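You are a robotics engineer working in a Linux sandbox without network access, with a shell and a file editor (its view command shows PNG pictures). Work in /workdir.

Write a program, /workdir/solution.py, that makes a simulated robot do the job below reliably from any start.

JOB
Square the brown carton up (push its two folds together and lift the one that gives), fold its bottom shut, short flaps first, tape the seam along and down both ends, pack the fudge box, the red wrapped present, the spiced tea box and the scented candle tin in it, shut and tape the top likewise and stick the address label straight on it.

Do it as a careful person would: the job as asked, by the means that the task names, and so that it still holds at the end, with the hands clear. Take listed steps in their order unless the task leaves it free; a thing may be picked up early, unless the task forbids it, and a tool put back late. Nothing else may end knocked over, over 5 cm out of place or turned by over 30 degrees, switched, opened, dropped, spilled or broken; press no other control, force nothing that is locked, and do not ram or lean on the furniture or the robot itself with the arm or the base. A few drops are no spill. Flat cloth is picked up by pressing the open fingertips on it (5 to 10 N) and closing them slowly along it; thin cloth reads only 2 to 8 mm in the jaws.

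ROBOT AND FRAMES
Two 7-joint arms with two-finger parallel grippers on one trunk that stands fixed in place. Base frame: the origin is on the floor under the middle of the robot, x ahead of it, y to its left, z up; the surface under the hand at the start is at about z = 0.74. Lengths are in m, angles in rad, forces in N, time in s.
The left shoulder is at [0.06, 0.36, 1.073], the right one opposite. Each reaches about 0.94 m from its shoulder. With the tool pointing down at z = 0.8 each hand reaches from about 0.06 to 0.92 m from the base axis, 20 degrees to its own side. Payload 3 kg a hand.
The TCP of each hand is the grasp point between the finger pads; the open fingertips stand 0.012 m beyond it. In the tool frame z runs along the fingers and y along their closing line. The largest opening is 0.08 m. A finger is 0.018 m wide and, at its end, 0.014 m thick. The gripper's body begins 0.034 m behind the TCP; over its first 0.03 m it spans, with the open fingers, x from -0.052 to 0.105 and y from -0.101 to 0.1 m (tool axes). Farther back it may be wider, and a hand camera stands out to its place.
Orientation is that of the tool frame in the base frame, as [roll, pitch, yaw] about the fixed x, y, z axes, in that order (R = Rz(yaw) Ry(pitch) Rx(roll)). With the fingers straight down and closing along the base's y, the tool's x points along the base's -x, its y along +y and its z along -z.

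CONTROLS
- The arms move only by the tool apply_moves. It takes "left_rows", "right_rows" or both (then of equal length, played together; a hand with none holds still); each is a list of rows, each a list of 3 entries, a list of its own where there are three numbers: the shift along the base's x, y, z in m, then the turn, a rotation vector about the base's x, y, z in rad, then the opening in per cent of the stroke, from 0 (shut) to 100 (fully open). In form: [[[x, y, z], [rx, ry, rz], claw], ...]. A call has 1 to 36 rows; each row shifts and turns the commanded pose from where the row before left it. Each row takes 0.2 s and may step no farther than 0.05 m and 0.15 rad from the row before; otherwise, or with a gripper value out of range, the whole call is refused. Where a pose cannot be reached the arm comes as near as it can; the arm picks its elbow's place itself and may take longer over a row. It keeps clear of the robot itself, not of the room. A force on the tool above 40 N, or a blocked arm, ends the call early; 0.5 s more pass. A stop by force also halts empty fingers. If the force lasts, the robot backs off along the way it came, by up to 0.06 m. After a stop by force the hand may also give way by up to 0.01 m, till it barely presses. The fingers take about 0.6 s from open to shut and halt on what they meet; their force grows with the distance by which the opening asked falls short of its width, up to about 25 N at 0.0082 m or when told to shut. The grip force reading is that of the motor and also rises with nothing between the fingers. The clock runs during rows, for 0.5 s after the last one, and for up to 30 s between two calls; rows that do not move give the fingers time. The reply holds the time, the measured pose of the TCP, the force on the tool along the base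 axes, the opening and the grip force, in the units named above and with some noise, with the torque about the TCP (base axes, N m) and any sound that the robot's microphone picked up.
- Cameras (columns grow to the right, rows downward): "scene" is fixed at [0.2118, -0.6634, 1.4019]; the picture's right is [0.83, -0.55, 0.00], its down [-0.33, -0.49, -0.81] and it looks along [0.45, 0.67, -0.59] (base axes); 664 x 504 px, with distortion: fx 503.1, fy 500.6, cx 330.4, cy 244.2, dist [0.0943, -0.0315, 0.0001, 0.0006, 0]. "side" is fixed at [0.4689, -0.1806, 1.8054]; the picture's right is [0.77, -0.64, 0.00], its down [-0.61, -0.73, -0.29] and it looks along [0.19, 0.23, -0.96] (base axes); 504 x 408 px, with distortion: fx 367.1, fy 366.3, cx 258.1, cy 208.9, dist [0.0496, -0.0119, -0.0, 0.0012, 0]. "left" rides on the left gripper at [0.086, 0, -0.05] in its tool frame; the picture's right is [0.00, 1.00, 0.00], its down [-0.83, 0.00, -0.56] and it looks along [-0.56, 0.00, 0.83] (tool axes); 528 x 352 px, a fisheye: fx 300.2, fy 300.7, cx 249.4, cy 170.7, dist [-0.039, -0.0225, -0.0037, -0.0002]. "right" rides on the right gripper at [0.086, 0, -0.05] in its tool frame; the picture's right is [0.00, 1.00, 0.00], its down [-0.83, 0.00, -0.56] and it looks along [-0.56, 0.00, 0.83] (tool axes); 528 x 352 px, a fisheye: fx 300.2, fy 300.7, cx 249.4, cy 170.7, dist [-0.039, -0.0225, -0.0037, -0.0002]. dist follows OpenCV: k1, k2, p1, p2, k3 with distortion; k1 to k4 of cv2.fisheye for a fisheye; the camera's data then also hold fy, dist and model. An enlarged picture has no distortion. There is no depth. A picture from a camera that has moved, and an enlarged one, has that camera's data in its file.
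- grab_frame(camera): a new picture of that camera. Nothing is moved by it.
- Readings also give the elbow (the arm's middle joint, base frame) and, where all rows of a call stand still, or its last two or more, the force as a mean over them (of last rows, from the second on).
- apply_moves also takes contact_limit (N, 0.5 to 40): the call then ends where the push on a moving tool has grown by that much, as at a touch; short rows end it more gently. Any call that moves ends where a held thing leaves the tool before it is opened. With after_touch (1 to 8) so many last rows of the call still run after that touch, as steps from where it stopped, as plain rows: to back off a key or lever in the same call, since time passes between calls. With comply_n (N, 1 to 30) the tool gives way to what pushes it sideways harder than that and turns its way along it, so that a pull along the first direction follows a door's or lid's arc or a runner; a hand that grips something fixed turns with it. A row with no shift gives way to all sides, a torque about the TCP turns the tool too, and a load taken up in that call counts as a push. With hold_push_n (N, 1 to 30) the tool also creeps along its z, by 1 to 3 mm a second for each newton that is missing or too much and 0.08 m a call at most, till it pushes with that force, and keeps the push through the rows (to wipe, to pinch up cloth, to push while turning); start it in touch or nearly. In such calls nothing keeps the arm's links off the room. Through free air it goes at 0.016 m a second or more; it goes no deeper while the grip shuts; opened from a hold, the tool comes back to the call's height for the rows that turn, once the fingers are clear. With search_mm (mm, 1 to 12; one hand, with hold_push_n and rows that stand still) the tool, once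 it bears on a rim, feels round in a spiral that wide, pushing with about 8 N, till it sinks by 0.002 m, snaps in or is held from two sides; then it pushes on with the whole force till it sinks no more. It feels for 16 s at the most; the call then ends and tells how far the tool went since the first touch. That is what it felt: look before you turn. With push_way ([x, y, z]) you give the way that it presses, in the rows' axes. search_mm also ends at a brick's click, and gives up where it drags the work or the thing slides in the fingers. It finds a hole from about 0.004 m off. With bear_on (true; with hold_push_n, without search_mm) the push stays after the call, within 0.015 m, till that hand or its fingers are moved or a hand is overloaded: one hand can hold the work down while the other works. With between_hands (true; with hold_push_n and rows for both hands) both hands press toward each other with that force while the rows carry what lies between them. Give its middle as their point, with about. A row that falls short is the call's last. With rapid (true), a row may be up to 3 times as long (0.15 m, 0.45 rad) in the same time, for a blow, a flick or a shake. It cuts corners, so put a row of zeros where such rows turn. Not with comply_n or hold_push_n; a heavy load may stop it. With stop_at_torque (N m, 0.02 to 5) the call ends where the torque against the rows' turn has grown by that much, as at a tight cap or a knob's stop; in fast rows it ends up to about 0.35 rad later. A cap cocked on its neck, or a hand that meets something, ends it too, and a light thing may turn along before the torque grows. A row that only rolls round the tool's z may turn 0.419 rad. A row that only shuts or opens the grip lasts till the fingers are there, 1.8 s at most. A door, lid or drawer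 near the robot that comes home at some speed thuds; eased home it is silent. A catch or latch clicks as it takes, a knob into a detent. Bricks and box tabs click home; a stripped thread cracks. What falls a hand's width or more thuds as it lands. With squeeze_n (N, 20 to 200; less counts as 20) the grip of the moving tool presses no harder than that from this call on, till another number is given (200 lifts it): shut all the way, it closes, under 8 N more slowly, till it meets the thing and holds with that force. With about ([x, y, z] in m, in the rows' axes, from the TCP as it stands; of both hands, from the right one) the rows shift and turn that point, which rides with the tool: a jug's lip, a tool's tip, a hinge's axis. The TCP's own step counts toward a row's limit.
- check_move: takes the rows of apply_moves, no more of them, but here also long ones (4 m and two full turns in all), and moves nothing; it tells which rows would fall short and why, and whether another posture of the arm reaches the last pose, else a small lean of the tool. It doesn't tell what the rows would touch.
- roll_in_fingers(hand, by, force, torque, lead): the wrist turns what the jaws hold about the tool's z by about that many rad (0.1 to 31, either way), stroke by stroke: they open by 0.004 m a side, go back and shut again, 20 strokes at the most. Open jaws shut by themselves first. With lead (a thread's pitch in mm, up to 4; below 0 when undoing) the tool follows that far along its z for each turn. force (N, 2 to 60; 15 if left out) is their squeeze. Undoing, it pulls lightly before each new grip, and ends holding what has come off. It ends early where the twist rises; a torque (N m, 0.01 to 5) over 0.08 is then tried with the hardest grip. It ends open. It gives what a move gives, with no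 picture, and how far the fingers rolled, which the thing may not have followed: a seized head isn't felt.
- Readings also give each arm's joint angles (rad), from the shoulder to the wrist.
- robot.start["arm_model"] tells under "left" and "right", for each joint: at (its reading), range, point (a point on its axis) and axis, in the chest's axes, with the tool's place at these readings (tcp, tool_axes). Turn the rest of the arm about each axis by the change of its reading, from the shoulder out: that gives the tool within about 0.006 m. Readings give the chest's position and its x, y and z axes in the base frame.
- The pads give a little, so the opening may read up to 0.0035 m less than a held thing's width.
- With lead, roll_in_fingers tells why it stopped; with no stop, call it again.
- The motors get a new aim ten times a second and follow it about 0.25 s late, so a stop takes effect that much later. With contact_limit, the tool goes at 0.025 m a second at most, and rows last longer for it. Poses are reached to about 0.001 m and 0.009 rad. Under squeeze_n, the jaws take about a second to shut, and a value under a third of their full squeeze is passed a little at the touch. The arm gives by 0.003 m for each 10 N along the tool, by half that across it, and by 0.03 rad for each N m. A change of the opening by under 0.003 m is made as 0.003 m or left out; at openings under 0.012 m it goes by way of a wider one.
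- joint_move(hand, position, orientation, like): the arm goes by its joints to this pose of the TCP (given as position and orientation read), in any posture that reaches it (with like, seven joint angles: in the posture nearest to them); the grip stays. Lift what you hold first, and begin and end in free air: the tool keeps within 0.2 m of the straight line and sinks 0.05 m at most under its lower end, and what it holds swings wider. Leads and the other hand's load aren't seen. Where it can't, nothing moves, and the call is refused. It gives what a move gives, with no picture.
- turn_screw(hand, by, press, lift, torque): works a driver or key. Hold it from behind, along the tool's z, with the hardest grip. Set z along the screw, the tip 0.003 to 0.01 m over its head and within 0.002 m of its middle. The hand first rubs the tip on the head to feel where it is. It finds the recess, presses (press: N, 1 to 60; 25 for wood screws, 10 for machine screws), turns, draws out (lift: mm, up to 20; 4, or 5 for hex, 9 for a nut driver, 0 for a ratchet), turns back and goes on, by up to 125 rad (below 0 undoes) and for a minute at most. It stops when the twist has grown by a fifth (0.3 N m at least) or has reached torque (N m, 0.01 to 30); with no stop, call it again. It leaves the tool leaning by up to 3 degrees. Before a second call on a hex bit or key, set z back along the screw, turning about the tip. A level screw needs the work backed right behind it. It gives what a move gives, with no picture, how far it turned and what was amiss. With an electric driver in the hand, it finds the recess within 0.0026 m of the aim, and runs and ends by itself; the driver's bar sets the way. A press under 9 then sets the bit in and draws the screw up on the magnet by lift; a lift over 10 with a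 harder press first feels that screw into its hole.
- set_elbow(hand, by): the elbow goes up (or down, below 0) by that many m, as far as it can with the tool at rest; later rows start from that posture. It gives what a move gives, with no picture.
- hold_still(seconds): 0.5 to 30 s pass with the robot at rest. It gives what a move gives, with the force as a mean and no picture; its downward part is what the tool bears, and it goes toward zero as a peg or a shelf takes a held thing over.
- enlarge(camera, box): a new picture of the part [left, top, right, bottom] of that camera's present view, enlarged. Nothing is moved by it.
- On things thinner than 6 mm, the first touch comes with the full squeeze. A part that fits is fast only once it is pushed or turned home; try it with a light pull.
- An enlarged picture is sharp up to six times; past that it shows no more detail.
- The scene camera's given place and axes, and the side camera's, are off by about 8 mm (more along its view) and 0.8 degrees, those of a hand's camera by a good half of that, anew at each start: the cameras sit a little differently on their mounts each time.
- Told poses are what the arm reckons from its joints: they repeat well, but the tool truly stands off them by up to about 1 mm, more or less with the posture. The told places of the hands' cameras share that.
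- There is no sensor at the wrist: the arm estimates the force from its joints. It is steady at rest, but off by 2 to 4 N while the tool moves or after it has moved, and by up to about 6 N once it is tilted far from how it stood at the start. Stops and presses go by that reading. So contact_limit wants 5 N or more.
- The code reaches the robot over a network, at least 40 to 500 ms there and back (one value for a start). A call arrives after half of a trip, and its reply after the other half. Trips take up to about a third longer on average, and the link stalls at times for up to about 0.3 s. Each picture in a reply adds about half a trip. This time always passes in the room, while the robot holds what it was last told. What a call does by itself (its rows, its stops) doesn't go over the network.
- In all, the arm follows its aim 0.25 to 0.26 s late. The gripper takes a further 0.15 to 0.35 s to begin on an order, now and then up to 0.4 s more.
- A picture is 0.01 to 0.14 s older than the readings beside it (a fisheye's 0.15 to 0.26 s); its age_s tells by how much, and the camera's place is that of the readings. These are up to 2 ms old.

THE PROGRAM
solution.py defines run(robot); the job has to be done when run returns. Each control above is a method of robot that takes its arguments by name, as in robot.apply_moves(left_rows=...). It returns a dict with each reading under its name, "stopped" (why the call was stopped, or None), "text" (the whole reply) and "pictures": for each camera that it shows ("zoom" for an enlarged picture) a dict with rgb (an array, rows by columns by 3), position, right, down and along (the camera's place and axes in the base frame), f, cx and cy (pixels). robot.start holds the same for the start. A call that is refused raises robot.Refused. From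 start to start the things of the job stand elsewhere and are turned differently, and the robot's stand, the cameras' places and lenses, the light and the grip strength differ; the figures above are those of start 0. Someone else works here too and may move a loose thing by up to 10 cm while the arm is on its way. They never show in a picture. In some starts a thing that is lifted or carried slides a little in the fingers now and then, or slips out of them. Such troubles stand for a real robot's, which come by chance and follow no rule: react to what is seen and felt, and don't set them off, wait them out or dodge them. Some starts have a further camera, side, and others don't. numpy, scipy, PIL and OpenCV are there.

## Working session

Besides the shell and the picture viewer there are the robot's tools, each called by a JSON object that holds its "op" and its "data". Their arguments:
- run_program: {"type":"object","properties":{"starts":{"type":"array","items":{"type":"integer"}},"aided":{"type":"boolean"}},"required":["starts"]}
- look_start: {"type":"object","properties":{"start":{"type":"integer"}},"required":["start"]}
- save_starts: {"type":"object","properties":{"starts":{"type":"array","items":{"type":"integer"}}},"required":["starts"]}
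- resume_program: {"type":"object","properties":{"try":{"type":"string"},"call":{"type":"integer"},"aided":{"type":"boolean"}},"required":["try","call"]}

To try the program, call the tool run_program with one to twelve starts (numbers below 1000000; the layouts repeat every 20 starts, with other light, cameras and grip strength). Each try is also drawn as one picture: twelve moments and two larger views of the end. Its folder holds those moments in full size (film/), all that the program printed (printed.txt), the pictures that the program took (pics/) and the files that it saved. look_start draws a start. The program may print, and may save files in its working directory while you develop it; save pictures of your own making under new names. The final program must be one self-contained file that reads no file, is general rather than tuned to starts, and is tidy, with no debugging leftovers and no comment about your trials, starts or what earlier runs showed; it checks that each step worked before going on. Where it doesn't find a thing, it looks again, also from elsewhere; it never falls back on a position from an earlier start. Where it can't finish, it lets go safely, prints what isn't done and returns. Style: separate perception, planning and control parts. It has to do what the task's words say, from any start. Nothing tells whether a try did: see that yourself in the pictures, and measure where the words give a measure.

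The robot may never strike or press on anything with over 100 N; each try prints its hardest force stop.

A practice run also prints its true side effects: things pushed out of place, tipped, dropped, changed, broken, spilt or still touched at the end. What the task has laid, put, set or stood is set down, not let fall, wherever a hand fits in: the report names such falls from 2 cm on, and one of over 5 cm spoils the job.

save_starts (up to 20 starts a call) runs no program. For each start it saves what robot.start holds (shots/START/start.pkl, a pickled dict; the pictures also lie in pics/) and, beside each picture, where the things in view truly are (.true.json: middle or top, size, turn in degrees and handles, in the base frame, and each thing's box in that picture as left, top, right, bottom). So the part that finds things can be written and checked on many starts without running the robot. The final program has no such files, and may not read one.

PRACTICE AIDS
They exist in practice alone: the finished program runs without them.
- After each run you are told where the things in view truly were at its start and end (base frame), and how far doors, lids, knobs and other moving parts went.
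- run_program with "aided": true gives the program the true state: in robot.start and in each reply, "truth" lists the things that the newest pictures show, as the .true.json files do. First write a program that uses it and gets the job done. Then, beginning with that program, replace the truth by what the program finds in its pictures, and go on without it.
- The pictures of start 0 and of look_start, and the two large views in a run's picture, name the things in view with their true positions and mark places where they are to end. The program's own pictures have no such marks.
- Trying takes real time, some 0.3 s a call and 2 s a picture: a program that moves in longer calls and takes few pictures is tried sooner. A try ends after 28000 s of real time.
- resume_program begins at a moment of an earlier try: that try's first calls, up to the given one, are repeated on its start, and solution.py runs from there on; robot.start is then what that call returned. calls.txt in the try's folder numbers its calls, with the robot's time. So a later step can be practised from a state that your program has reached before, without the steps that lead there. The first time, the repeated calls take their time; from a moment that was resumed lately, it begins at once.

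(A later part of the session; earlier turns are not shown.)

```bash
cd /workdir && cat src/10_base.py src/20_percept.py src/21_fit.py
```

```text
"""Sets up a flat carton, tapes its bottom, packs it, tapes its top and labels it.

Parts: geometry and dimensions, perception (pictures to poses), planning (poses to
hand paths), control (paths to robot calls) and the job, which checks every step.
Lengths are in metres and angles in degrees unless they are named otherwise.
"""
import re
from collections import namedtuple

import cv2
import numpy as np
from scipy import ndimage
from scipy.optimize import least_squares
from scipy.spatial.transform import Rotation

# ======================================================================== geometry

X, Y, Z = np.eye(3)
HANDS = ('left', 'right')
SIDE = {'left': 1, 'right': -1}

Pose = namedtuple('Pose', 'p R grip', defaults=(None, None, None))


def unit(v):
    v = np.asarray(v, float)
    return v / np.linalg.norm(v)


def sin(deg):
    return np.sin(np.radians(deg))


def cos(deg):
    return np.cos(np.radians(deg))


def heading(deg):
    return np.array([cos(deg), sin(deg), 0.0])


def wrap(angle, period=360, about=0):
    return (angle - about + period / 2) % period - period / 2 + about


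def rot(axis, deg):
    return Rotation.from_rotvec(unit(axis) * np.radians(deg)).as_matrix()


def rotvec(R):
    return Rotation.from_matrix(R).as_rotvec()


def tool_axes(fingers, camera_side):
    """The tool frame with its z along `fingers` and its x towards `camera_side`."""
    z = unit(fingers)
    x = unit(camera_side - np.dot(camera_side, z) * z)
    return np.column_stack([x, np.cross(z, x), z])


def shifted(pose, by):
    return pose._replace(p=pose.p + by)


DOWN = tool_axes(-Z, -X)

# ====================================================================== dimensions

TABLE = 0.74
TABLE_MIDDLE, TABLE_REACH = np.array([0.71, 0, TABLE]), (0.28, 0.6)
SHOULDER = {hand: np.array([0.06, 0.36 * SIDE[hand], 1.073]) for hand in HANDS}
ARM_REACH, HAND_LENGTH = 0.785, 0.207      # from the shoulder to the wrist at most, and on to the TCP
TIP = 0.012                                # fingertips beyond the TCP
STROKE = 0.08
CAMERA_AT = np.array([0.086, 0, -0.05])    # hand camera in the tool frame

HALF_LONG, HALF_SHORT = 0.1118, 0.0768     # carton middle to the middle of its walls
WALL, FLAP, BOARD = 0.101, 0.075, 0.0035
SHORT_DROP = 0.004                         # the short flaps hinge lower than the long ones
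RIM_ON_FLAPS = TABLE + FLAP + WALL + 0.0005
RIM_ON_BOTTOM = TABLE + WALL + 0.0015

UPRIGHT, SPREAD, CREASED, SHUT = 0, -63, 63, 90    # the angles at which flaps rest
FLAPS = ('near', 'far', 'left', 'right')
FLAT_SIZE = (0.251, 0.372)

FLAT, GUN, LABEL = 'flat carton', 'tape gun', 'address label'
UPTURNED_GUN = 'upturned tape gun'
# The gun can also stand on the rim of its roll, with its hub to the left (side 1) or to the right.
Edged = namedtuple('Edged', 'side pitch level')
EDGED_GUNS = [Edged(1, 22.5, 0.789), Edged(-1, 8, 0.781)]

GUN_HEIGHT = 0.769                         # mid-plane of the lying tape gun
GUN_GRIP = np.array([-0.041, -0.017, 0])   # in the gun's frame
GUN_ROLLER = np.array([0.141, -0.050, 0])
GUN_HUB = np.array([0.0367, 0.010, 0.024])
HANDLE_WIDTH = 0.022
TAPE_WIDTH = 0.048

LABEL_SIZE = (0.114, 0.076)
LABEL_HEIGHT = 0.815
MAT_TOP = TABLE + 0.006

Item = namedtuple('Item', 'name length width height round')
FUDGE = Item('fudge box', 0.075, 0.044, 0.030, False)
PRESENT = Item('red wrapped present', 0.070, 0.046, 0.034, False)
TEA = Item('spiced tea box', 0.066, 0.046, 0.038, False)
CANDLE = Item('scented candle tin', 0.052, 0.052, 0.037, True)
ITEMS = (FUDGE, PRESENT, TEA, CANDLE)


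def lies_of(thing):
    """The ways in which a thing can lie, in groups with the likeliest first."""
    if thing == GUN:
        return [[GUN, UPTURNED_GUN], EDGED_GUNS]
    if isinstance(thing, Item) and not thing.round:
        _, length, width, height, _ = thing
        return [[thing, thing._replace(width=height, height=width), thing._replace(length=width, width=height, height=length)]]
    return [[thing]]


class Place:
    """A point with a level heading: u points along the heading and v to its left.

    `lie` tells how the thing at that place lies."""

    def __init__(self, p, yaw, lie=None):
        self.p, self.yaw, self.lie = np.asarray(p, float), float(yaw), lie
        self.u, self.v = heading(yaw), heading(yaw + 90)

    def at(self, along=0.0, across=0.0, up=0.0):
        return self.p + along * self.u + across * self.v + up * Z

    def local(self, point):
        d = np.asarray(point) - self.p
        return np.stack([d @ self.u, d @ self.v, d @ Z], -1)


class Carton(Place):
    """A standing carton: p is the middle of its upper rim and u runs along the seam.

    The upper flaps are 'near', 'far' (short) and 'left', 'right' (long). A flap's angle
    is 0 upright, 90 shut and below 0 when it is spread outwards."""

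    def __init__(self, p, yaw, shear=0.0, flaps=None):
        super().__init__(p, yaw)
        self.shear, self.flaps = shear, dict(flaps or dict.fromkeys(FLAPS, UPRIGHT))

    def hinge(self, flap):
        """The middle of a flap's hinge and the level direction into the carton."""
        side, ahead = HALF_SHORT * heading(self.yaw + 90 + self.shear), heading(self.yaw + self.shear)
        return {'left': (self.p + side, -self.v),
                'right': (self.p - side, self.v),
                'near': (self.at(-HALF_LONG, 0, -SHORT_DROP), ahead),
                'far': (self.at(HALF_LONG, 0, -SHORT_DROP), -ahead)}[flap]

    def is_shut(self):
        return min(self.flaps.values()) > 80

    def squared(self, share=1.0):
        """The same carton with that share of its shear taken out."""
        return Carton(self.p, self.yaw + 0.3 * share * self.shear, (1 - share) * self.shear, self.flaps)

# ====================================================================== perception

CLEAR_ROWS = 256    # below this row a hand camera sees its own fingers
CLEAR_EDGE = 0.04   # change of log colour per pixel


class View:
    """A picture of a hand camera. `mount` is how that camera sits off its told place."""

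    def __init__(self, hand, picture, mount=np.zeros(6), white=np.zeros(3)):
        self.hand, self.picture, self.rgb = hand, picture, np.asarray(picture['rgb'], np.uint8)
        self.told_R = Rotation.from_matrix(np.column_stack([picture[k] for k in ('right', 'down', 'along')])).as_matrix()
        self.told_p = np.array(picture['position'], float)
        self.p, self.R = self.placed(mount)
        self.focal = np.array([picture['f'], picture['fy']])
        self.middle = np.array([picture['cx'], picture['cy']])
        self.log = np.log(cv2.GaussianBlur(self.rgb.astype(np.float32), (0, 0), 0.8) + 12) - np.float32(white)
        self.colour = self.log @ np.float32([[1, 0, 0], [-1, 1, 1], [0, -1, 0]])    # red-green, green-blue, light
        gx, gy = (cv2.Sobel(self.colour, -1, *order) * np.float32([1.5, 1.5, 1]) / 8 for order in ((1, 0), (0, 1)))
        # an edge's squared contrast, as a vector at twice the angle of its normal
        self.edges = np.dstack([(gx * gx - gy * gy).sum(-1), (2 * gx * gy).sum(-1)])
        clipped = self.edges / (np.linalg.norm(self.edges, axis=-1, keepdims=True) + CLEAR_EDGE ** 2)
        self.wide_edges = cv2.GaussianBlur(clipped, (0, 0), 1.8)

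    def placed(self, mount):
        return self.told_p + self.told_R @ mount[:3], self.told_R @ Rotation.from_rotvec(mount[3:]).as_matrix()

    def _bend(self, angle):
        k, square = self.picture['dist'], angle * angle
        return 1 + square * (k[0] + square * (k[1] + square * (k[2] + square * k[3])))

    def project(self, points):
        c = (points - self.p) @ self.R
        r = np.hypot(c[..., 0], c[..., 1]) + 1e-9
        angle = np.minimum(np.arctan2(r, c[..., 2]), 1.4)
        return self.middle + self.focal * c[..., :2] * (angle * self._bend(angle) / r)[..., None]

    def sights(self, pixels):
        """Unit rays in the camera's own axes."""
        flat = (pixels - self.middle) / self.focal
        angle = r = np.linalg.norm(flat, axis=-1, keepdims=True) + 1e-9
        for _ in range(8):
            angle = r / self._bend(angle)
        return np.concatenate([flat * np.sin(angle) / r, np.cos(angle)], -1)

    def shows(self, pixels, rows=CLEAR_ROWS):
        x, y = pixels[..., 0], pixels[..., 1]
        return (x > 3) & (x < self.rgb.shape[1] - 4) & (y > 3) & (y < rows) & (np.hypot(x - 255, y - 171) < 285)

    def trace(self, points, directions):
        """Where points on edges appear, and the edges' normals there."""
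        pixels = self.project(points)
        along = self.project(points + 0.001 * directions) - pixels
        return pixels, along[..., ::-1] * [1, -1] / (np.linalg.norm(along, axis=-1, keepdims=True) + 1e-9)

    def sample(self, image, pixels):
        count = pixels.size // 2
        grid = np.zeros((count // 512 + 1, 512, 2), np.float32)
        grid.reshape(-1, 2)[:count] = pixels.reshape(-1, 2)
        values = cv2.remap(image, grid, None, cv2.INTER_LINEAR, borderMode=cv2.BORDER_REPLICATE)
        return values.reshape(-1, *image.shape[2:])[:count].reshape(pixels.shape[:-1] + image.shape[2:])


def keypoints(view):
    grey = cv2.createCLAHE(2.0, (4, 4)).apply(cv2.cvtColor(view.rgb, cv2.COLOR_RGB2GRAY))
    points, looks = cv2.SIFT_create(1500, contrastThreshold=0.02, enable_precise_upscale=True).detectAndCompute(grey, None)
    pixels = np.array([point.pt for point in points])
    keep = view.shows(pixels) & (np.array([point.size for point in points]) < 12)
    return view.sights(pixels[keep]), np.sqrt(looks[keep] / looks[keep].sum(1, keepdims=True))


def ray_miss(place_a, sights_a, place_b, sights_b):
    """By what angle the rays of two cameras miss each other."""
    base = unit(place_b[0] - place_a[0])
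    a, b = sights_a @ place_a[1].T, sights_b @ place_b[1].T
    across_a, across_b = np.cross(base, a), np.cross(base, b)
    return np.sum(across_a * b, -1) / np.sqrt(np.sum(across_a ** 2, -1) + np.sum(across_b ** 2, -1))


def find_mounts(views):
    """The cameras' offsets that make the rays to the same details meet in all pairs of views."""
    details, pairs = [keypoints(view) for view in views], []
    for j, (sights_j, looks_j) in enumerate(details):
        for i, (sights_i, looks_i) in enumerate(details[:j]):
            if np.linalg.norm(views[i].p - views[j].p) < 0.04:
                continue
            likeness = looks_i @ looks_j.T
            order = np.argsort(-likeness, axis=1)[:, :2]
            apart = np.sqrt(np.maximum(2 - 2 * np.take_along_axis(likeness, order, 1), 0))
            good = (apart[:, 0] < 0.75 * apart[:, 1]) & (likeness.argmax(0)[order[:, 0]] == np.arange(len(order)))
            a, b = sights_i[good], sights_j[order[good, 0]]
            close = np.abs(ray_miss((views[i].p, views[i].R), a, (views[j].p, views[j].R), b)) < 0.05
            pairs.append((i, a[close], j, b[close]))
    spread = np.tile([0.004] * 3 + [0.005] * 3, 2)

    def mounts(x):
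        return dict(zip(HANDS, (x * spread).reshape(2, 6)))

    def misfit(x, noise):
        places = [view.placed(mounts(x)[view.hand]) for view in views]
        miss = np.concatenate([ray_miss(places[i], a, places[j], b) for i, a, j, b in pairs]) / noise
        return np.concatenate([np.sign(miss) * np.sqrt(np.log1p(miss ** 2)), x])

    x = np.zeros(12)
    for noise in (0.01, 0.004, 0.0015):
        x = least_squares(misfit, x, args=(noise,), max_nfev=20).x
    return mounts(x)


def table_white(views):
    """The log colour of the grey table top, which serves as these views' white."""
    table = np.stack(np.meshgrid(np.arange(0.46, 0.87, 0.01), np.arange(-0.5, 0.5, 0.01), [TABLE]), -1).reshape(-1, 3)
    colours = []
    for view in views:
        pixels = view.project(table)
        colours.append(view.sample(view.log, pixels[view.shows(pixels)]))
    colours = np.concatenate(colours)
    tint, light = colours[:, 0] - colours[:, 2], colours[:, 1]
    return np.median(colours[(tint < np.median(tint)) & (light > np.percentile(light, 25))], axis=0)


# A thing's shape in its own frame: edges (start, end) and faces (corner and two sides).
Shape = namedtuple('Shape', 'edges faces')
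# A pose is (x, y, z, yaw, *joints); `shape` takes the joints and `coloured` is the thing's colour test.
Model = namedtuple('Model', 'shape coloured')
Sighting = namedtuple('Sighting', 'pose edges colour')
FACE_SPOTS = np.array([(1, a, b) for a in (0.2, 0.5, 0.8) for b in (0.2, 0.5, 0.8)])    # where a face's colour is tested


def merit(sighting):
    return sighting.edges * min(sighting.colour, 0.6)


def convincing(sighting, least=0.69):
    return sighting.edges > least and sighting.colour > 0.55


def placed(shape, pose):
    R = rot(Z, pose[3])
    faces = np.asarray(shape.faces, float) @ R.T
    faces[:, 0] += pose[:3]
    return Shape(np.asarray(shape.edges, float) @ R.T + pose[:3], faces)


def edge_points(shape, count):
    """Points along the edges, the edges' directions and the length that each point stands for."""
    start, span = shape.edges[:, 0], shape.edges[:, 1] - shape.edges[:, 0]
    length = np.linalg.norm(span, axis=-1)
    points = start[:, None] + ((np.arange(count) + 0.5) / count)[:, None] * span[:, None]
    return points.reshape(-1, 3), np.repeat(span / length[:, None], count, 0), np.repeat(length / count, count)


def colour_share(views, model, faces, shifts=np.zeros((1, 3))):
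    """For each shift, the share of the faces that shows the thing's colour."""
    spots = (FACE_SPOTS @ faces).reshape(-1, 3)
    coloured = shown = 0
    for view in views:
        pixels = view.project(spots + shifts[:, None])
        inside = view.shows(pixels)
        coloured += np.sum(inside & model.coloured(*view.sample(view.colour, pixels).transpose(2, 0, 1)), -1)
        shown += inside.sum(-1)
    return coloured / np.maximum(shown, 0.8 * len(spots))


def hidden(view, shape, points):
    corner, a, b = shape.faces.transpose(1, 0, 2)
    normal = np.cross(a, b)
    rays = points - view.p
    share = np.sum((corner - view.p) * normal, -1) / (rays @ normal.T + 1e-12)
    hit = view.p + share[..., None] * rays[:, None] - corner
    s, t = (np.sum(hit * side, -1) / np.sum(normal ** 2, -1) for side in (np.cross(b, normal), np.cross(normal, a)))
    before = (1 - share) * np.linalg.norm(rays, axis=-1, keepdims=True) > 0.003
    return np.any(before & (s > 0) & (s < 1) & (t > 0) & (t < 1), axis=1)


def along_normal(field, normals):
    x, y = normals[..., 0], normals[..., 1]
    return field[..., 0] * (x * x - y * y) + field[..., 1] * 2 * x * y


def rough_scores(views, model, pose, shifts=np.zeros((1, 3))):
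    """How well colours and blurred edges bear out the pose, for each of its shifts."""
    shape = placed(model.shape(*pose[4:]), pose)
    scores = colour_share(views, model, shape.faces[:1], shifts)
    likely = scores > max(0.3, 0.6 * scores.max())
    if not likely.any():
        return 0 * scores
    points, directions, lengths = edge_points(shape, max(2, 60 // len(shape.edges)))
    found = shown = 0
    for view in views:
        free = ~hidden(view, shape, points)
        pixels, normals = view.trace(points[free] + shifts[likely, None], directions[free])
        weights = view.shows(pixels) * lengths[free] / lengths[free].sum()
        found += np.sum(weights * np.maximum(along_normal(view.sample(view.wide_edges, pixels), normals), 0), -1)
        shown += weights.sum(-1)
    scores[likely] = found / (shown + 0.3) * np.minimum(colour_share(views, model, shape.faces, shifts[likely]), 0.7)
    return scores * likely


def edge_offsets(view, pixels, normals, reach):
    """How far off along its normal each point finds an edge, and how strong a one."""
    steps = np.arange(-3 * reach - 1, 3 * reach + 1.01, 0.5)
    field = view.sample(view.edges, pixels[:, None] + steps[:, None] * normals[:, None])
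    contrast = np.maximum(2 * along_normal(field, normals[:, None]) - np.linalg.norm(field, axis=-1), 0)
    peaks = contrast == ndimage.maximum_filter1d(contrast, 3)
    weights = peaks * contrast / (contrast + CLEAR_EDGE ** 2) * np.exp(-0.5 * (steps / reach) ** 2)
    strength = weights.sum(1)
    return weights @ steps / (strength + 1e-9), strength


def refine(views, model, start, spread):
    """Pulls the model's edges onto those of the pictures; `spread` is how unsure `start` is."""
    pose, free = start.copy(), np.flatnonzero(spread)
    for reach in (4, 4, 3, 3, 2, 2, 2, 1.5, 1.5, 1.2, 1.2, 1.2):
        shape = placed(model.shape(*pose[4:]), pose)
        points, directions, lengths = edge_points(shape, 10)
        nudged = np.array([edge_points(placed(model.shape(*p[4:]), p), 10)[0] for p in pose + 0.01 * np.diag(spread)[free]])
        rows, sides, found, shown = [np.eye(len(free))], [(start - pose)[free] / spread[free]], 0, 0
        for view in views:
            pixels, normals = view.trace(points, directions)
            unhidden = ~hidden(view, shape, points)
            seen = view.shows(pixels) & unhidden
            if seen.any():
                offsets, strength = edge_offsets(view, pixels[seen], normals[seen], reach)
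                slopes = np.sum((view.project(nudged[:, seen]) - pixels[seen]) * normals[seen], -1).T / 0.01
                weights = np.sqrt(strength / (strength + 0.15) * lengths[seen] / lengths.mean()) / (1 + reach)
                rows.append(slopes * weights[:, None])
                sides.append(offsets * weights)
                shares = lengths[seen] / lengths[unhidden].sum()
                found, shown = found + (strength > 0.2) @ shares, shown + shares.sum()
        pose[free] += spread[free] * np.linalg.lstsq(np.vstack(rows), np.concatenate(sides), rcond=None)[0]
    return Sighting(pose, found / max(shown, 0.85), colour_share(views, model, shape.faces)[0])


def locate(views, model, guess, spread, reach, swing):
    """The best fit within `reach` (in x and y) and `swing` of the guess."""
    guess, spread = np.array(guess, float), np.array(spread, float)
    shape = model.shape(*guess[4:])
    size = np.linalg.norm(np.array(shape.edges)[..., :2], axis=-1).max()
    step = max(0.018 * min(view.p[2] - guess[2] + 0.02 for view in views), size / 24)
    xs, ys, yaws = (np.arange(-(half // by), half // by + 1) * by
                    for half, by in zip((*np.broadcast_to(reach, 2), swing), (step, step, np.degrees(step / size))))
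    shifts = np.stack(np.meshgrid(xs, ys, [0.0]), -1).reshape(-1, 3)
    # only places near the thing's colour are tried
    middle = np.array([1, 0.5, 0.5]) @ shape.faces[0]
    speck = np.array([level_face(guess[:3] + middle[2] * Z, 0.02, 0.02)])
    coloured = colour_share(views, model, speck, shifts).reshape(len(ys), len(xs)) > 0.3
    near = ndimage.maximum_filter(coloured, 2 * int(np.hypot(*middle[:2]) / step) + 3).ravel()
    sightings = [Sighting(guess, 0, 0)]
    if not near.any():
        return sightings[0]
    poses = guess + np.outer(yaws, np.arange(len(guess)) == 3)
    scores = np.zeros((len(poses), len(shifts)))
    scores[:, near] = [rough_scores(views, model, pose, shifts[near]) for pose in poses]
    tops = ndimage.maximum_filter(scores.reshape(len(yaws), len(ys), len(xs)), 3).reshape(scores.shape)
    for i, j in sorted(np.argwhere((scores == tops) & (scores > 0)), key=lambda peak: -scores[tuple(peak)])[:6]:
        pose = poses[i].copy()
        pose[:3] += shifts[j]
        sightings.append(refine(views, model, pose, spread))
    return max(sightings, key=merit)


def rescan(views, model, sighting, spread, joints, values):
    """Tries each of these joints at all values, in case it is not where it was expected."""
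    for k in joints:
        tries = [np.where(np.arange(len(spread)) == k, value, sighting.pose) for value in values]
        best = max(tries, key=lambda pose: rough_scores(views, model, pose)[0])
        if abs(best[k] - sighting.pose[k]) > 6:
            sighting = max(sighting, refine(views, model, best, np.array(spread)), key=merit)
    return sighting


# -------------------------------------------------------------- shapes and colours

def outline(corner, a, b):
    ring = [corner, corner + a, corner + a + b, corner + b]
    return list(zip(ring, ring[1:] + ring[:1]))


def level_face(middle, length, width):
    return np.array(middle) - length / 2 * X - width / 2 * Y, length * X, width * Y


def circle(middle, radius):
    ring = [np.array(middle) + 1.011 * radius * heading(a) for a in range(0, 360, 20)]
    return list(zip(ring, ring[1:] + ring[:1]))


def sheet_shape(length, width):
    face = level_face((0, 0, 0), length, width)
    return Shape(outline(*face), [face])


def box_shape(length, width, height, shear=0):
    """A box that hangs from the middle of its top."""
    a, b = length * X, width * heading(90 + shear)
    top = (-(a + b) / 2, a, b)
    sides = [(start, end - start, -height * Z) for start, end in outline(*top)]
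    return Shape([edge for side in sides for edge in outline(*side)[:3]], [top] + sides)


def tin_shape(width):
    return Shape(circle((0, 0, 0), width / 2) + circle((0, 0, -0.001), width / 2 - 0.004),
                 [level_face((0, 0, 0), 0.9 * width, 0.9 * width)])


def label_shape():
    """The label's outline, its blue bar and the paper between bar and barcode."""
    paper, bar = level_face((0, 0, 0), *np.add(LABEL_SIZE, 0.002)), level_face((0.0465, 0, 0), 0.014, 0.07)
    return Shape(outline(*paper) + outline(*bar)[1::2], [level_face((0.005, 0, 0), 0.08, 0.08)])


def gun_shape():
    """The upper face of the handle, and the rims of the roll and of its hub."""
    handle = level_face((-0.0865, -0.0175, 0.0105), 0.131, HANDLE_WIDTH)
    return Shape(outline(*handle) + circle(GUN_HUB, 0.0539) + circle(GUN_HUB, 0.0373),
                 [level_face(GUN_HUB, 0.06, 0.06), handle])


def upturned_gun_shape():
    """The handle, the steel plate and what shows of the roll beside it; the handle's end rests on the table."""
    handle, hub = level_face((-0.096, 0.0175, 0.0105), 0.112, HANDLE_WIDTH), GUN_HUB * [1, -1, 1]
    plate = np.array([(0.020, 0.034, 0.028), (-0.038, 0.028, 0.028), (-0.038, -0.027, 0.028), (0.073, -0.027, 0.028),
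                      (0.087, -0.014, 0.028)])
    rims = [edge for radius in (0.0539, 0.0373) for edge in circle(hub, radius) if max(edge[0][1], edge[1][1]) < -0.026]
    R = rot(Y, -4)
    return Shape(np.array(outline(*handle) + list(zip(plate, plate[1:])) + rims) @ R.T,
                 np.array([handle, level_face(hub - 0.026 * Y, 0.05, 0.016)]) @ R.T)


def edged_gun_shape(lie):
    """The handle, the top of the roll and the upper parts of its two rims."""
    handle = level_face((-0.0865, 0, 0.011 + 0.0175 * lie.side), 0.131, 0.021)
    R, stood = rot(Y, -lie.pitch), rot(Y, -lie.pitch) @ rot(X, -90 * lie.side)
    hub = stood @ (GUN_HUB * [1, 1, 0])
    rims = np.array([edge for face in (1, -1) for edge in circle(GUN_HUB * [1, 1, face], 0.0539)]) @ stood.T
    return Shape(np.vstack([np.array(outline(*handle)) @ R.T, rims[rims[..., 2].min(1) > hub[2] + 0.01]]),
                 [np.array(handle) @ R.T, level_face(hub + 0.054 * Z, 0.05, 0.03)])


def carton_shape(height, shear, *angles):
    """The walls, which reach `height` below the rim, and the upper flaps."""
    carton, across = Carton((0, 0, 0), 0, shear), HALF_SHORT * heading(90 + shear)
    edges, faces = [], []
    for name, span, angle in zip(FLAPS, (-across, across, -HALF_LONG * X, HALF_LONG * X), angles):
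        hinge, inward = carton.hinge(name)
        wall = (hinge * [1, 1, 0] - span, 2 * span, -height * Z)
        span = span - 0.004 * unit(span)
        flap = (hinge - span, 2 * span, FLAP * (sin(angle) * inward + cos(angle) * Z))
        edges += outline(*wall)[1:3] + outline(*flap)
        faces += [flap, wall]
    return Shape(edges, faces)


def taped_shape(height, shear, tape_offset):
    box = box_shape(2 * HALF_LONG + 0.002, 2 * HALF_SHORT + 0.002, height, shear)
    tape = level_face((0, tape_offset, 0.001), 2 * HALF_LONG, TAPE_WIDTH)
    return box._replace(edges=box.edges + outline(*tape)[::2])


def is_card(red, yellow, light):
    return (red > 0.12) & (red < 0.48) & (yellow > 0.17) & (yellow < 0.9)


def is_red(red, yellow, light):
    return (red > 0.2) & (red > 2 * yellow)


def is_red_then_orange(red, yellow, light):
    """For a shape whose first face is red and whose second one is of tape."""
    return np.where(np.arange(red.shape[-1]) < len(FACE_SPOTS), is_red(red, yellow, light), is_card(red, yellow, light))


def is_green(red, yellow, light):
    return (red < -0.08) & (yellow > 0.04)


def is_blue(red, yellow, light):
    return (red < 0.02) & (yellow < -0.1)


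def is_cream(red, yellow, light):
    """In bright light the red channel clips, which shifts the tint."""
    return (red > np.where(light > 0.05, -0.25, -0.04)) & (red < 0.17) & (yellow > 0.045 + 0.4 * red) & (yellow < 0.24) & (light > -0.7)


def is_white(red, yellow, light):
    return (abs(red + 0.12) < 0.2) & (abs(yellow + 0.08) < 0.16) & (light > 0.1)
```

```bash
cd /workdir && cat src/22_eyes.py src/30_plan.py
```

```text
ITEM_COLOURS = {FUDGE.name: is_cream, PRESENT.name: is_red, TEA.name: is_green, CANDLE.name: is_blue}
# How a thing is searched for: its model, the height of its frame, how unsure that is and its range of yaw.
Target = namedtuple('Target', 'model level depth swing')


def target_of(thing):
    if thing == FLAT:
        return Target(Model(lambda: sheet_shape(*FLAT_SIZE), is_card), TABLE + 2 * BOARD, 0.002, 90)
    if thing == GUN:
        return Target(Model(gun_shape, is_red), GUN_HEIGHT, 0.001, 180)
    if thing == UPTURNED_GUN:
        return Target(Model(upturned_gun_shape, is_red), GUN_HEIGHT - 0.002, 0.002, 180)
    if thing in EDGED_GUNS:
        return Target(Model(lambda: edged_gun_shape(thing), is_red_then_orange), thing.level, 0.003, 180)
    if thing == LABEL:
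        return Target(Model(label_shape, is_white), LABEL_HEIGHT, 0.002, 75)
    shape = tin_shape(thing.width) if thing.round else box_shape(thing.length, thing.width, thing.height)
    return Target(Model(lambda: shape, ITEM_COLOURS[thing.name]), MAT_TOP - 0.002 + thing.height, 0.002,
                  0 if thing.round else 90)


class Eyes:
    """Takes pictures with the hand cameras and turns them into places."""

    def __init__(self, arms):
        self.arms = arms
        self.mounts, self.whites = dict.fromkeys(HANDS, np.zeros(6)), dict.fromkeys(HANDS, np.zeros(3))

    def view(self, hand, picture=None):
        return View(hand, picture or self.arms.picture(hand), self.mounts[hand], self.whites[hand])

    def calibrate(self, views):
        """Learns each camera's mount and white from these views and returns them corrected."""
        self.mounts = find_mounts(views)
        for hand in HANDS:
            self.whites[hand] = table_white([self.view(hand, view.picture) for view in views if view.hand == hand])
        return [self.view(view.hand, view.picture) for view in views]

    @staticmethod
    def find(views, lies, near=None, reach=0.14, swing=180, level=None, least=0.69):
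        """The place of a thing that lies in one of these ways, or None; without `near` the whole table is searched."""
        middle, yaw, reach = (near.p, near.yaw * (swing < 90), reach) if near else (TABLE_MIDDLE, 0, TABLE_REACH)
        sightings = {}
        for lie in lies:
            target = target_of(lie)
            sighting = locate(views, target.model, (*middle[:2], level or target.level, yaw),
                              (0.01, 0.01, target.depth, min(5, target.swing)), reach, min(swing, target.swing))
            if convincing(sighting, least):
                sightings[lie] = sighting
        if not sightings:
            return None
        lie = max(sightings, key=lambda lie: merit(sightings[lie]))
        x, y, z, yaw = sightings[lie].pose
        if isinstance(lie, Item):
            return Place((x, y, np.clip(z, TABLE + lie.height, MAT_TOP + lie.height)), yaw, lie)
        return Place((x, y, TABLE if lie == FLAT else level or target_of(lie).level), yaw, lie)

    @staticmethod
    def carton(views, near):
        """The standing carton or None; `near` is how it is expected to be."""
        height = near.p[2] - TABLE
        flapped = Model(lambda *joints: carton_shape(height, *joints), is_card)
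        taped = Model(lambda *joints: taped_shape(height, *joints), is_card)
        guess = (*near.p, near.yaw, near.shear, *(near.flaps[name] for name in FLAPS))
        spread = (0.01, 0.01, 0.002, 5, 5, *[3 if near.is_shut() else 10] * 4)
        for reach, swing in ((0.03, 15), (0.13, 90)):
            best = locate(views, flapped, guess, spread, reach, swing)
            best = rescan(views, flapped, best, spread, (7, 8, 5, 6), range(-90, 91, 4))
            if near.is_shut():
                box = locate(views, taped, (*guess[:5], 0), (*spread[:5], 0.004), reach, swing)
                best = max(best, box._replace(pose=np.array([*box.pose[:5], *[SHUT] * 4])), key=merit)
            if convincing(best):
                return Carton((*best.pose[:2], near.p[2]), *best.pose[3:5], zip(FLAPS, best.pose[5:]))
        return None

    @staticmethod
    def bare_parts(views, carton):
        """Where the tape, which is more orange than the card beside it, is missing."""
        def taped_share(line, views):
            taped = np.zeros(len(line), bool)
            for view in views:
                pixels = view.project(np.array(line) + np.outer([0, -0.048, 0.048], carton.v)[:, None])
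                orange = view.sample(view.colour, pixels)[..., :2].sum(-1)
                taped |= view.shows(pixels).all(0) & (orange[0] - orange[1:].mean(0) > 0.14)
            return taped.mean()

        parts = {'seam': taped_share([carton.at(along, 0, BOARD / 2) for along in np.linspace(-0.1, 0.1, 15)], views)}
        for name, end in (('near end', -1), ('far end', 1)):
            line = [carton.at(end * (HALF_LONG + BOARD / 2), 0, -down) for down in np.linspace(0.01, 0.034, 5)]
            parts[name] = taped_share(line, [view for view in views if end * carton.local(view.p)[0] > HALF_LONG + 0.05])
        return [name for name, share in parts.items() if share < 0.75]

    @staticmethod
    def gun_is_seated(view):
        """The end of the gun's handle, red or in deep shade, covers the lens unless the gun has slid out along the jaws."""
        red, yellow, light = view.colour[10:110, 200:310].T
        return np.mean(is_red(red, yellow, light) | (light < -1.5)) > 0.5

    @staticmethod
    def is_inside(views, item, carton):
        """Whether a patch of the item's colour shows within the carton's walls."""
        step = 0.004
        along, across = np.meshgrid(np.arange(-0.104, 0.105, step), np.arange(-0.068, 0.069, step))
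        points = carton.p * [1, 1, 0] + np.outer(along, carton.u) + np.outer(across, carton.v) + (TABLE + 0.04) * Z
        shape = placed(carton_shape(carton.p[2] - TABLE, carton.shear, *(carton.flaps[name] for name in FLAPS)),
                       np.array([*carton.p, carton.yaw]))
        for view in views:
            pixels = view.project(points)
            coloured = ITEM_COLOURS[item.name](*view.sample(view.colour, pixels).T)
            if np.sum(coloured & view.shows(pixels) & ~hidden(view, shape, points)) * step ** 2 > 0.0006:
                return True
        return False

# ======================================================================== planning

FLAT_PLACE = Place((0.57, -0.105, TABLE), 0)          # clear of the mat and the tape gun
BOTTOM_PLACE = Place((0.615, -0.087, TABLE), -10.5)   # where both arms reach all of the upturned carton
TOP_PLACE = Place((0.586, -0.09, TABLE), -10)         # and all of the upright one
SQUARING_TURN = 4                                     # of the carton, as its bottom flaps pull it square
TRAVEL_HEIGHT = 1.08


def look_pose(target, distance, bearing, tilt=26):
    """A hand whose camera sees `target` above the fingers, looking along `bearing`."""
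    sight = sin(tilt) * heading(bearing) - cos(tilt) * Z
    R = rot(Z, bearing) @ rot(Y, 26 - tilt) @ DOWN
    return Pose(np.asarray(target) - distance * sight - R @ CAMERA_AT, R, 100)


def carton_looks(middle, distance=0.41):
    """Ways for both hands to look at the carton, the best first."""
    return [{hand: look_pose(middle, distance + farther, -bearing * SIDE[hand], tilt) for hand in HANDS}
            for farther, bearing, tilt in ((0, 65, 31), (0.04, 40, 38))]


def thing_looks(thing, place):
    """Ways to look at a thing on the table, the best first."""
    if thing == FLAT:
        return carton_looks(place.p, 0.48)
    hand, distance, tilt = {GUN: ('right', 0.34, 20), LABEL: ('left', 0.24, 26)}.get(thing, ('left', 0.33, 26))
    tilt += np.interp(place.p[0], [0.78, 0.96], [0, 22])
    return [{hand: look_pose(place.p, distance + farther, -bearing * SIDE[hand], tilt)}
            for farther, bearing in ((0, 0), (0.04, 45), (0.06, -30))]


def table_looks():
    """Views of the whole table from differently turned hands."""
    targets = {hand: TABLE_MIDDLE + [-0.02, -0.07 + 0.29 * SIDE[hand], 0.04] for hand in HANDS}
    sides = [{hand: look_pose(targets[hand], distance, bearing - 10 * SIDE[hand], tilt) for hand in HANDS}
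             for bearing, tilt, distance in ((0, 48, 0.40), (50, 26, 0.36), (10, 8, 0.36), (-20, 22, 0.42), (-55, 30, 0.35))]
    return sides + carton_looks(TABLE_MIDDLE - [0.05, 0.1, 0], 0.48)[:1]


def tape_looks(carton):
    """Each hand looks at one end wall."""
    return {'left': look_pose(carton.at(-0.11, 0, -0.03), 0.27, -50, 55),
            'right': look_pose(carton.at(0.11, 0, -0.03), 0.27, 115, 50)}


def held_looks(carton):
    """Ways for the right hand to look at the carton while the left one holds it shut."""
    return [look_pose(carton.at(0.02, 0, -0.04), 0.38, bearing, tilt) for bearing, tilt in ((112, 42), (85, 48))]


def park_pose(hand):
    return Pose(np.array([0.5, -0.04 + 0.36 * SIDE[hand], TRAVEL_HEIGHT]), rot(Z, -45 * SIDE[hand]) @ DOWN)


def drag_poses(flat, lift=0.0):
    """Both hands' fingertips pressed on the flat carton, whose folds run along u."""
    return {hand: Pose(flat.at(0, 0.01 + 0.11 * SIDE[hand], 0.0192 + lift),
                       tool_axes(-Z, SIDE[hand] * flat.v), 70) for hand in HANDS}


# opening angle, rise of the left fold, squeeze, lean of the left and of the right hand
SQUARING = ((0, 0, .012, -10, 2), (1, 1, .012, -10, 2), (2, 2, .012, -10, 2), (4, 4, .012, -10, 2),
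            (8, 8, .012, -10, 2), (15, 12, .008, -5, 2), (25, 15, .003, 0, 5), (40, 16, 0, 10, 10),
            (60, 24, 0, 20, 20), (75, 30, 0, 35, 30), (90, 34, 0, 45, 35))
OVERBEND = 0.0425   # each hand's way past square, from where the folds spring back to square
FOLD_HOLD = 0.012    # the folds are held this far from their middle, towards the bottom flaps


def fold_poses(flat, opened, rise, squeeze, left_lean, right_lean):
    """The fingers' sides against the two folds while the carton rocks on the crease between them."""
    crease = flat.at(-FOLD_HOLD, -0.035)
    fall = opened - rise
    contact = {'left': crease + (0.22 * cos(rise) + 0.001 - squeeze) * flat.v + (0.0055 + 0.22 * sin(rise)) * Z,
               'right': crease - (0.15 * cos(fall) - squeeze) * flat.v + (0.005 + 0.15 * sin(fall)) * Z}
    poses = {}
    for hand, lean, depth in (('left', left_lean, 0.006), ('right', right_lean, 0.0045)):
        R = rot(flat.u, -SIDE[hand] * lean) @ tool_axes(-Z, SIDE[hand] * flat.v)
        poses[hand] = Pose(contact[hand] - R @ [-0.009, 0, TIP - depth], R, 48)
    return poses


def upending(flat):
    """Hand poses that lift the opened carton and stand it on its top flaps, and its middle then."""
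    held = fold_poses(flat, *SQUARING[-1])
    axis = flat.at(-FOLD_HOLD, -0.006, 0.129)
    standing = TABLE + FLAP + WALL / 2 + FOLD_HOLD - axis[2]
    path = []
    for turn, rise in ((0, 0.045), (30, 0.055), (60, 0.05), (90, 0.035), (90, standing)):
        Q = rot(flat.v, turn)
        path.append({hand: Pose(axis + Q @ (pose.p - axis) + rise * Z - 0.008 * SIDE[hand] * flat.v, Q @ pose.R)
                     for hand, pose in held.items()})
    return path, axis


def flap_pinch(carton):
    return Pose(carton.hinge('left')[0] + 0.062 * Z, tool_axes(-Z, -carton.u), 45)


def flap_touch(carton, flap, angle, outside, lean, along=0.0, gap=0.0, grip=70, splay=0.0, overlap=0.018):
    """Fingers that lean outwards and touch a flap near its edge, from outside or from inside.

    `splay` leans the hand to its left as well, away from the other arm."""
    hinge, inward = carton.hinge(flap)
    side = 1 if outside else -1
    reach = sin(angle) * inward + cos(angle) * Z
    face = sin(angle) * Z - cos(angle) * inward
    shaft = cos(lean) * Z - sin(lean) * inward
    out = -cos(lean) * inward - sin(lean) * Z
    if side * (angle + lean) < 0:
        tip = hinge + FLAP * reach + side * (0.0108 + gap) * out - overlap * shaft
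    else:
        tip = hinge + (FLAP - overlap) * reach + side * (0.0108 + gap) * face
    return Pose(tip + 0.004 * shaft + along * carton.u, rot(out, splay) @ tool_axes(-shaft, out), grip)


def angles_between(start, end, step=12):
    return np.linspace(start, end, int(abs(end - start) / step) + 2)


def flap_sweep(carton, flap, start, end, outside, lean, **options):
    return [flap_touch(carton, flap, a, outside, lean, **options) for a in angles_between(start, end)]


def short_flap_push(carton, flap, angle, gap=0.0):
    lean, splay = np.interp(angle, [-10, 50], [4, 22]), np.interp(angle, [-50, -10], [10, 0])
    overlap = np.interp(angle, [-50, -10, 10, 60], [0.018, 0.009, 0.009, 0.018])
    return flap_touch(carton, flap, angle, True, lean, gap=gap, splay=splay, overlap=overlap)


def crease_press(carton, flap, angle):
    """Fingertips that press a short flap past shut, so that it springs back less."""
    hinge, inward = carton.hinge(flap)
    depth = 0.024
    corner = hinge + (depth + 0.002) / np.tan(np.radians(angle - 90)) * inward - depth * Z
    R = tool_axes(-cos(16) * Z + sin(16) * inward, -inward)
    return Pose(corner - R @ [0.009, 0, TIP], R, 70)


def short_flap_hold(carton):
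    """The gripper's body lies across both short flaps, leaving room for the right flap."""
    return Pose(carton.at(0, 0.036, -0.040), tool_axes(-Z, carton.v), 0)


HOLD_AT = -0.082    # where along the seam the left hand holds the long flaps down


def left_flap_push(carton, angle, gap=0.0):
    """Shut fingers behind the left flap, turned so that they can open across the seam afterwards."""
    hinge, inward = carton.hinge('left')
    lean = np.interp(angle, [-60, 20], [22, 0])
    reach = sin(angle) * inward + cos(angle) * Z
    face = sin(angle) * Z - cos(angle) * inward
    shaft = cos(lean) * Z - sin(lean) * inward
    out = -cos(lean) * inward - sin(lean) * Z
    if angle < -lean:
        tip = hinge + FLAP * reach + (0.016 + gap) * out - 0.016 * shaft
    else:
        tip = hinge + (FLAP - 0.018) * reach + 0.0058 * face + 0.010 * out
    return Pose(tip + 0.008 * shaft + HOLD_AT * carton.u, tool_axes(-shaft, -carton.u), 0)


def seam_hold(carton, across, lift, grip):
    """Fingertips that part across the seam, with the hand leaning out over the near end."""
    R = rot(carton.v, -28) @ tool_axes(-Z, -carton.u)
    return Pose(carton.at(HOLD_AT - 0.009, across, BOARD / 2 + lift) - R @ [0.009, 0, TIP], R, grip)


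def top_hold(carton, along, across, lean, lift):
    """Fingertips on the shut flaps, with the hand leaning out of the tape gun's way."""
    shaft = cos(lean) * Z + sin(lean) * carton.v
    return Pose(carton.at(along, across, 0.002 + lift) + TIP * shaft, tool_axes(-shaft, carton.v), 60)


# The gun is too nose-heavy for the pads alone, so the hand leans till the handle's end lies under it.
GUN_HOLD = rot(Y, -17.5) @ DOWN


def gun_grasp(gun):
    return Pose(gun.at(*GUN_GRIP), rot(Z, gun.yaw) @ GUN_HOLD, 55)


def gun_drag(gun, home):
    """Fingertips that press on the gun's hub and slide it home; they turn it late, when it has room."""
    upturned = gun.lie == UPTURNED_GUN
    start, goal = (place.at(GUN_HUB[0], 0 if upturned else GUN_HUB[1], 0.03) for place in (gun, home))
    inward = unit((home.at(-0.04, -0.09) - start) * [1, 1, 0])
    start = start - np.clip(start[0] - 0.915, 0, 0.045) * X
    turn = np.clip(wrap(home.yaw - gun.yaw), -110, 110)
    path = []
    for t in np.linspace(0, 1, 9):
        point = start + t * (goal - start) * [1, 1, 0]
        lean = np.interp(point[0], [0.76, 0.92], [0, 38])
        R = rot(Z, turn * t * t) @ tool_axes(-cos(lean) * Z - sin(lean) * inward, inward)
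        path.append(Pose(point - R @ [0.009 * min(1, lean / 10), 0, TIP], R, 32 if upturned else 70))
    return path


def gun_topple(gun):
    """Shut fingers that push a gun standing on its edge over onto its plate; the hand leans clear of its nose."""
    towards_hub = gun.lie.side * gun.v
    R = tool_axes(sin(20) * gun.u - cos(20) * Z, -np.sign(gun.v @ [0.5, 1, 0]) * gun.v)
    top = gun.at(GUN_HUB[0]) * [1, 1, 0] + (TABLE + 0.088) * Z - TIP * R[:, 2]
    return [Pose(top + out * towards_hub, R, 0) for out in (0.05, -0.045)]


def gun_flip(gun, home):
    """Held by the handle's end, the gun swings in the jaws: it is raised till it hangs, turned and laid down again."""
    end, length = np.array([-0.128, 0.0175, 0]), 0.284
    R = rot(Z, gun.yaw) @ DOWN
    raising = [Pose(gun.at(*end) + length * ((1 - cos(a)) * gun.u + sin(a) * Z) - 0.007 * Z, rot(gun.v, -0.6 * a) @ R)
               for a in range(0, 76, 15)]
    above = raising[-1].p * [1, 1, 0] + (TABLE + length + 0.05) * Z
    turning = [Pose(above, rot(Z, a) @ R) for a in (0, 90, 180 - gun.yaw)]
    goal = Place(home.at(*end * [1, -1, 1]) * [1, 1, 0] + TABLE * Z, 0)
    laying = [Pose(goal.at(along, 0, up), rot(goal.v, -lean) @ tool_axes(-Z, goal.u)) for along, up, lean in
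              ((0.22, 0.31, 30), (0.2, 0.27, 30), (0.125, 0.235, 30), (0.055, 0.17, 25), (0.016, 0.095, 15), (0, 0.032, 5))]
    return raising, turning + laying[:1], laying[1:]


def gun_pose(carton, along, up, pitch, wind=0.0, across=0.0):
    """The hand that holds the gun's roller at a point of the seam's plane, nose down by `pitch`.

    The jaws give like a spring about their axis; `wind` turns the hand on, to press with that spring."""
    axes = rot(Z, carton.yaw) @ rot(Y, pitch) @ rot(X, 90)
    return Pose(carton.at(along, across, up) + axes @ (GUN_GRIP - GUN_ROLLER), rot(carton.v, wind) @ axes @ GUN_HOLD)


def gun_upright(carton):
    """The gun is turned nose down low over the free table beside the carton."""
    return gun_pose(carton, 0.16, TABLE + 0.07 - carton.p[2], 86, across=-0.26)


def gun_aside(carton):
    """After the cut the gun goes round the carton's corner, so that it is carried back low over the table."""
    return [gun_pose(carton, -0.17, -0.05, 74, across=-0.125),
            gun_pose(carton, -0.04, TABLE + 0.07 - carton.p[2], 62, across=-0.17)]


def gun_path(carton, marks, step):
    path = []
    for a, b in zip(np.array(marks[:-1]), np.array(marks[1:])):
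        n = int(np.ceil(max(np.hypot(*(b - a)[:2]) / step, abs(b[2] - a[2]) / 4, abs(b[3] - a[3]) / 1.5, 1)))
        path += [gun_pose(carton, *(a + (b - a) * k / n)) for k in range(1, n + 1)]
    return path


# the roller's way as (along the seam, above the rim, pitch of the gun, wind)
TAPE_READY = (0.142, -0.040, 86, 0)
TAPE_START = [TAPE_READY, (0.122, -0.040, 86, 0), (0.122, -0.040, 86, 8)]
TAPE_UP = [TAPE_START[-1], (0.122, -0.015, 84, 8), (0.121, -0.002, 72, 3), (0.119, 0.007, 64, 1),
           (0.113, 0.011, 62, 0), (0.075, 0.011, 62, 0)]
TAPE_ALONG = [TAPE_UP[-1], (-0.095, 0.011, 62, 0)]


def tape_finish(squeeze):
    """The ways round the near edge, down the wall, through the cut and clear. Weak jaws give more and go deeper."""
    wall, low = np.interp(squeeze, [20, 40], [-0.115, -0.1205]), np.interp(squeeze, [20, 40], [-0.046, -0.060])
    over = [TAPE_ALONG[-1], (-0.136, 0.011, 62, 0), (-0.136, 0.004, 45, 0), (-0.132, -0.002, 16, 0), (-0.122, -0.003, 11, 0)]
    down = [over[-1], (wall, -0.008, 11, 0), (wall, low, 11, 0)]
    cut = [down[-1], (-0.122, -0.060, 35, 0), (-0.1235, -0.060, 51, 0)]
    leave = [cut[-1], (-0.145, -0.060, 58, 0), (-0.235, -0.050, 80, 0)]
    return over, down, cut, leave


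def clamp_poses(carton, height, pitch=12, roll=0, gap=-0.004):
    """Level hands whose fingertips face each other on the long walls, rolled about their common axis."""
    poses = {}
    for hand in HANDS:
        out = SIDE[hand] * carton.v
        R = rot(np.cross(out, Z), pitch) @ rot(carton.v, -roll) @ tool_axes(-out, Z)
        touch = np.array([*carton.p[:2], height]) + (HALF_SHORT + BOARD / 2 + gap) * out
        poses[hand] = Pose(touch + (0.004 + 0.005 * sin(pitch)) * out - 0.008 * R[:, 2], R, 80)
    return poses


# Where an item goes: the hand's place along and across the seam, its lean along the seam (to
# pass the short wall), its lean from the camera's side and how far off its middle the item is held.
Slot = namedtuple('Slot', 'along across lean tilt off_middle')
SLOTS = {FUDGE.name: Slot(0.057, -0.004, 20, 9, 0), PRESENT.name: Slot(-0.057, -0.004, -20, 9, 0),
         TEA.name: Slot(0, -0.006, 0, 8, 0.018), CANDLE.name: Slot(0, 0.042, 0, 20, 0)}
GRASP_DEPTH = 0.001    # of the TCP below an item's top


def item_grasp(place):
    """`place` is the middle of the item's top; the camera looks along u."""
    item = place.lie
    slot = SLOTS[item.name]
    R = rot(place.v, slot.tilt) @ tool_axes(-Z, -place.u)
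    return Pose(place.at(-slot.off_middle, 0, -GRASP_DEPTH), R, 100 * (item.width + 0.026) / STROKE)


def item_release(item, carton):
    slot = SLOTS[item.name]
    R = rot(carton.v, -slot.lean) @ rot(carton.u, slot.tilt) @ tool_axes(-Z, carton.v)
    hang = (item.height - GRASP_DEPTH) * cos(slot.lean) + item.width / 2 * abs(sin(slot.lean))
    height = max(TABLE + 0.009 + hang, 0.793 if slot.lean else 0)
    return Pose(np.array([*carton.at(slot.along, slot.across)[:2], height]), R)


LABEL_BITE = 0.010    # how far in from its end the label is pinched


def label_hand(place, along, up, pitch, grip=None):
    """Fingertips at a point over the label's middle line, closing across the label's face."""
    fingers = cos(pitch) * place.u - sin(pitch) * Z
    return Pose(place.at(along, 0, up) - TIP * fingers, tool_axes(fingers, place.v), grip)


def label_press(place, along, lift, lean, grip):
    shaft = cos(lean) * Z + sin(lean) * place.u
    return Pose(place.at(along, 0, lift + 0.009 * abs(sin(lean))) + TIP * shaft,
                tool_axes(-shaft, place.u if lean > 0 else -place.u), grip)


def label_place(carton):
    return Place(carton.at(0, 0.035, BOARD / 2), carton.yaw)
```

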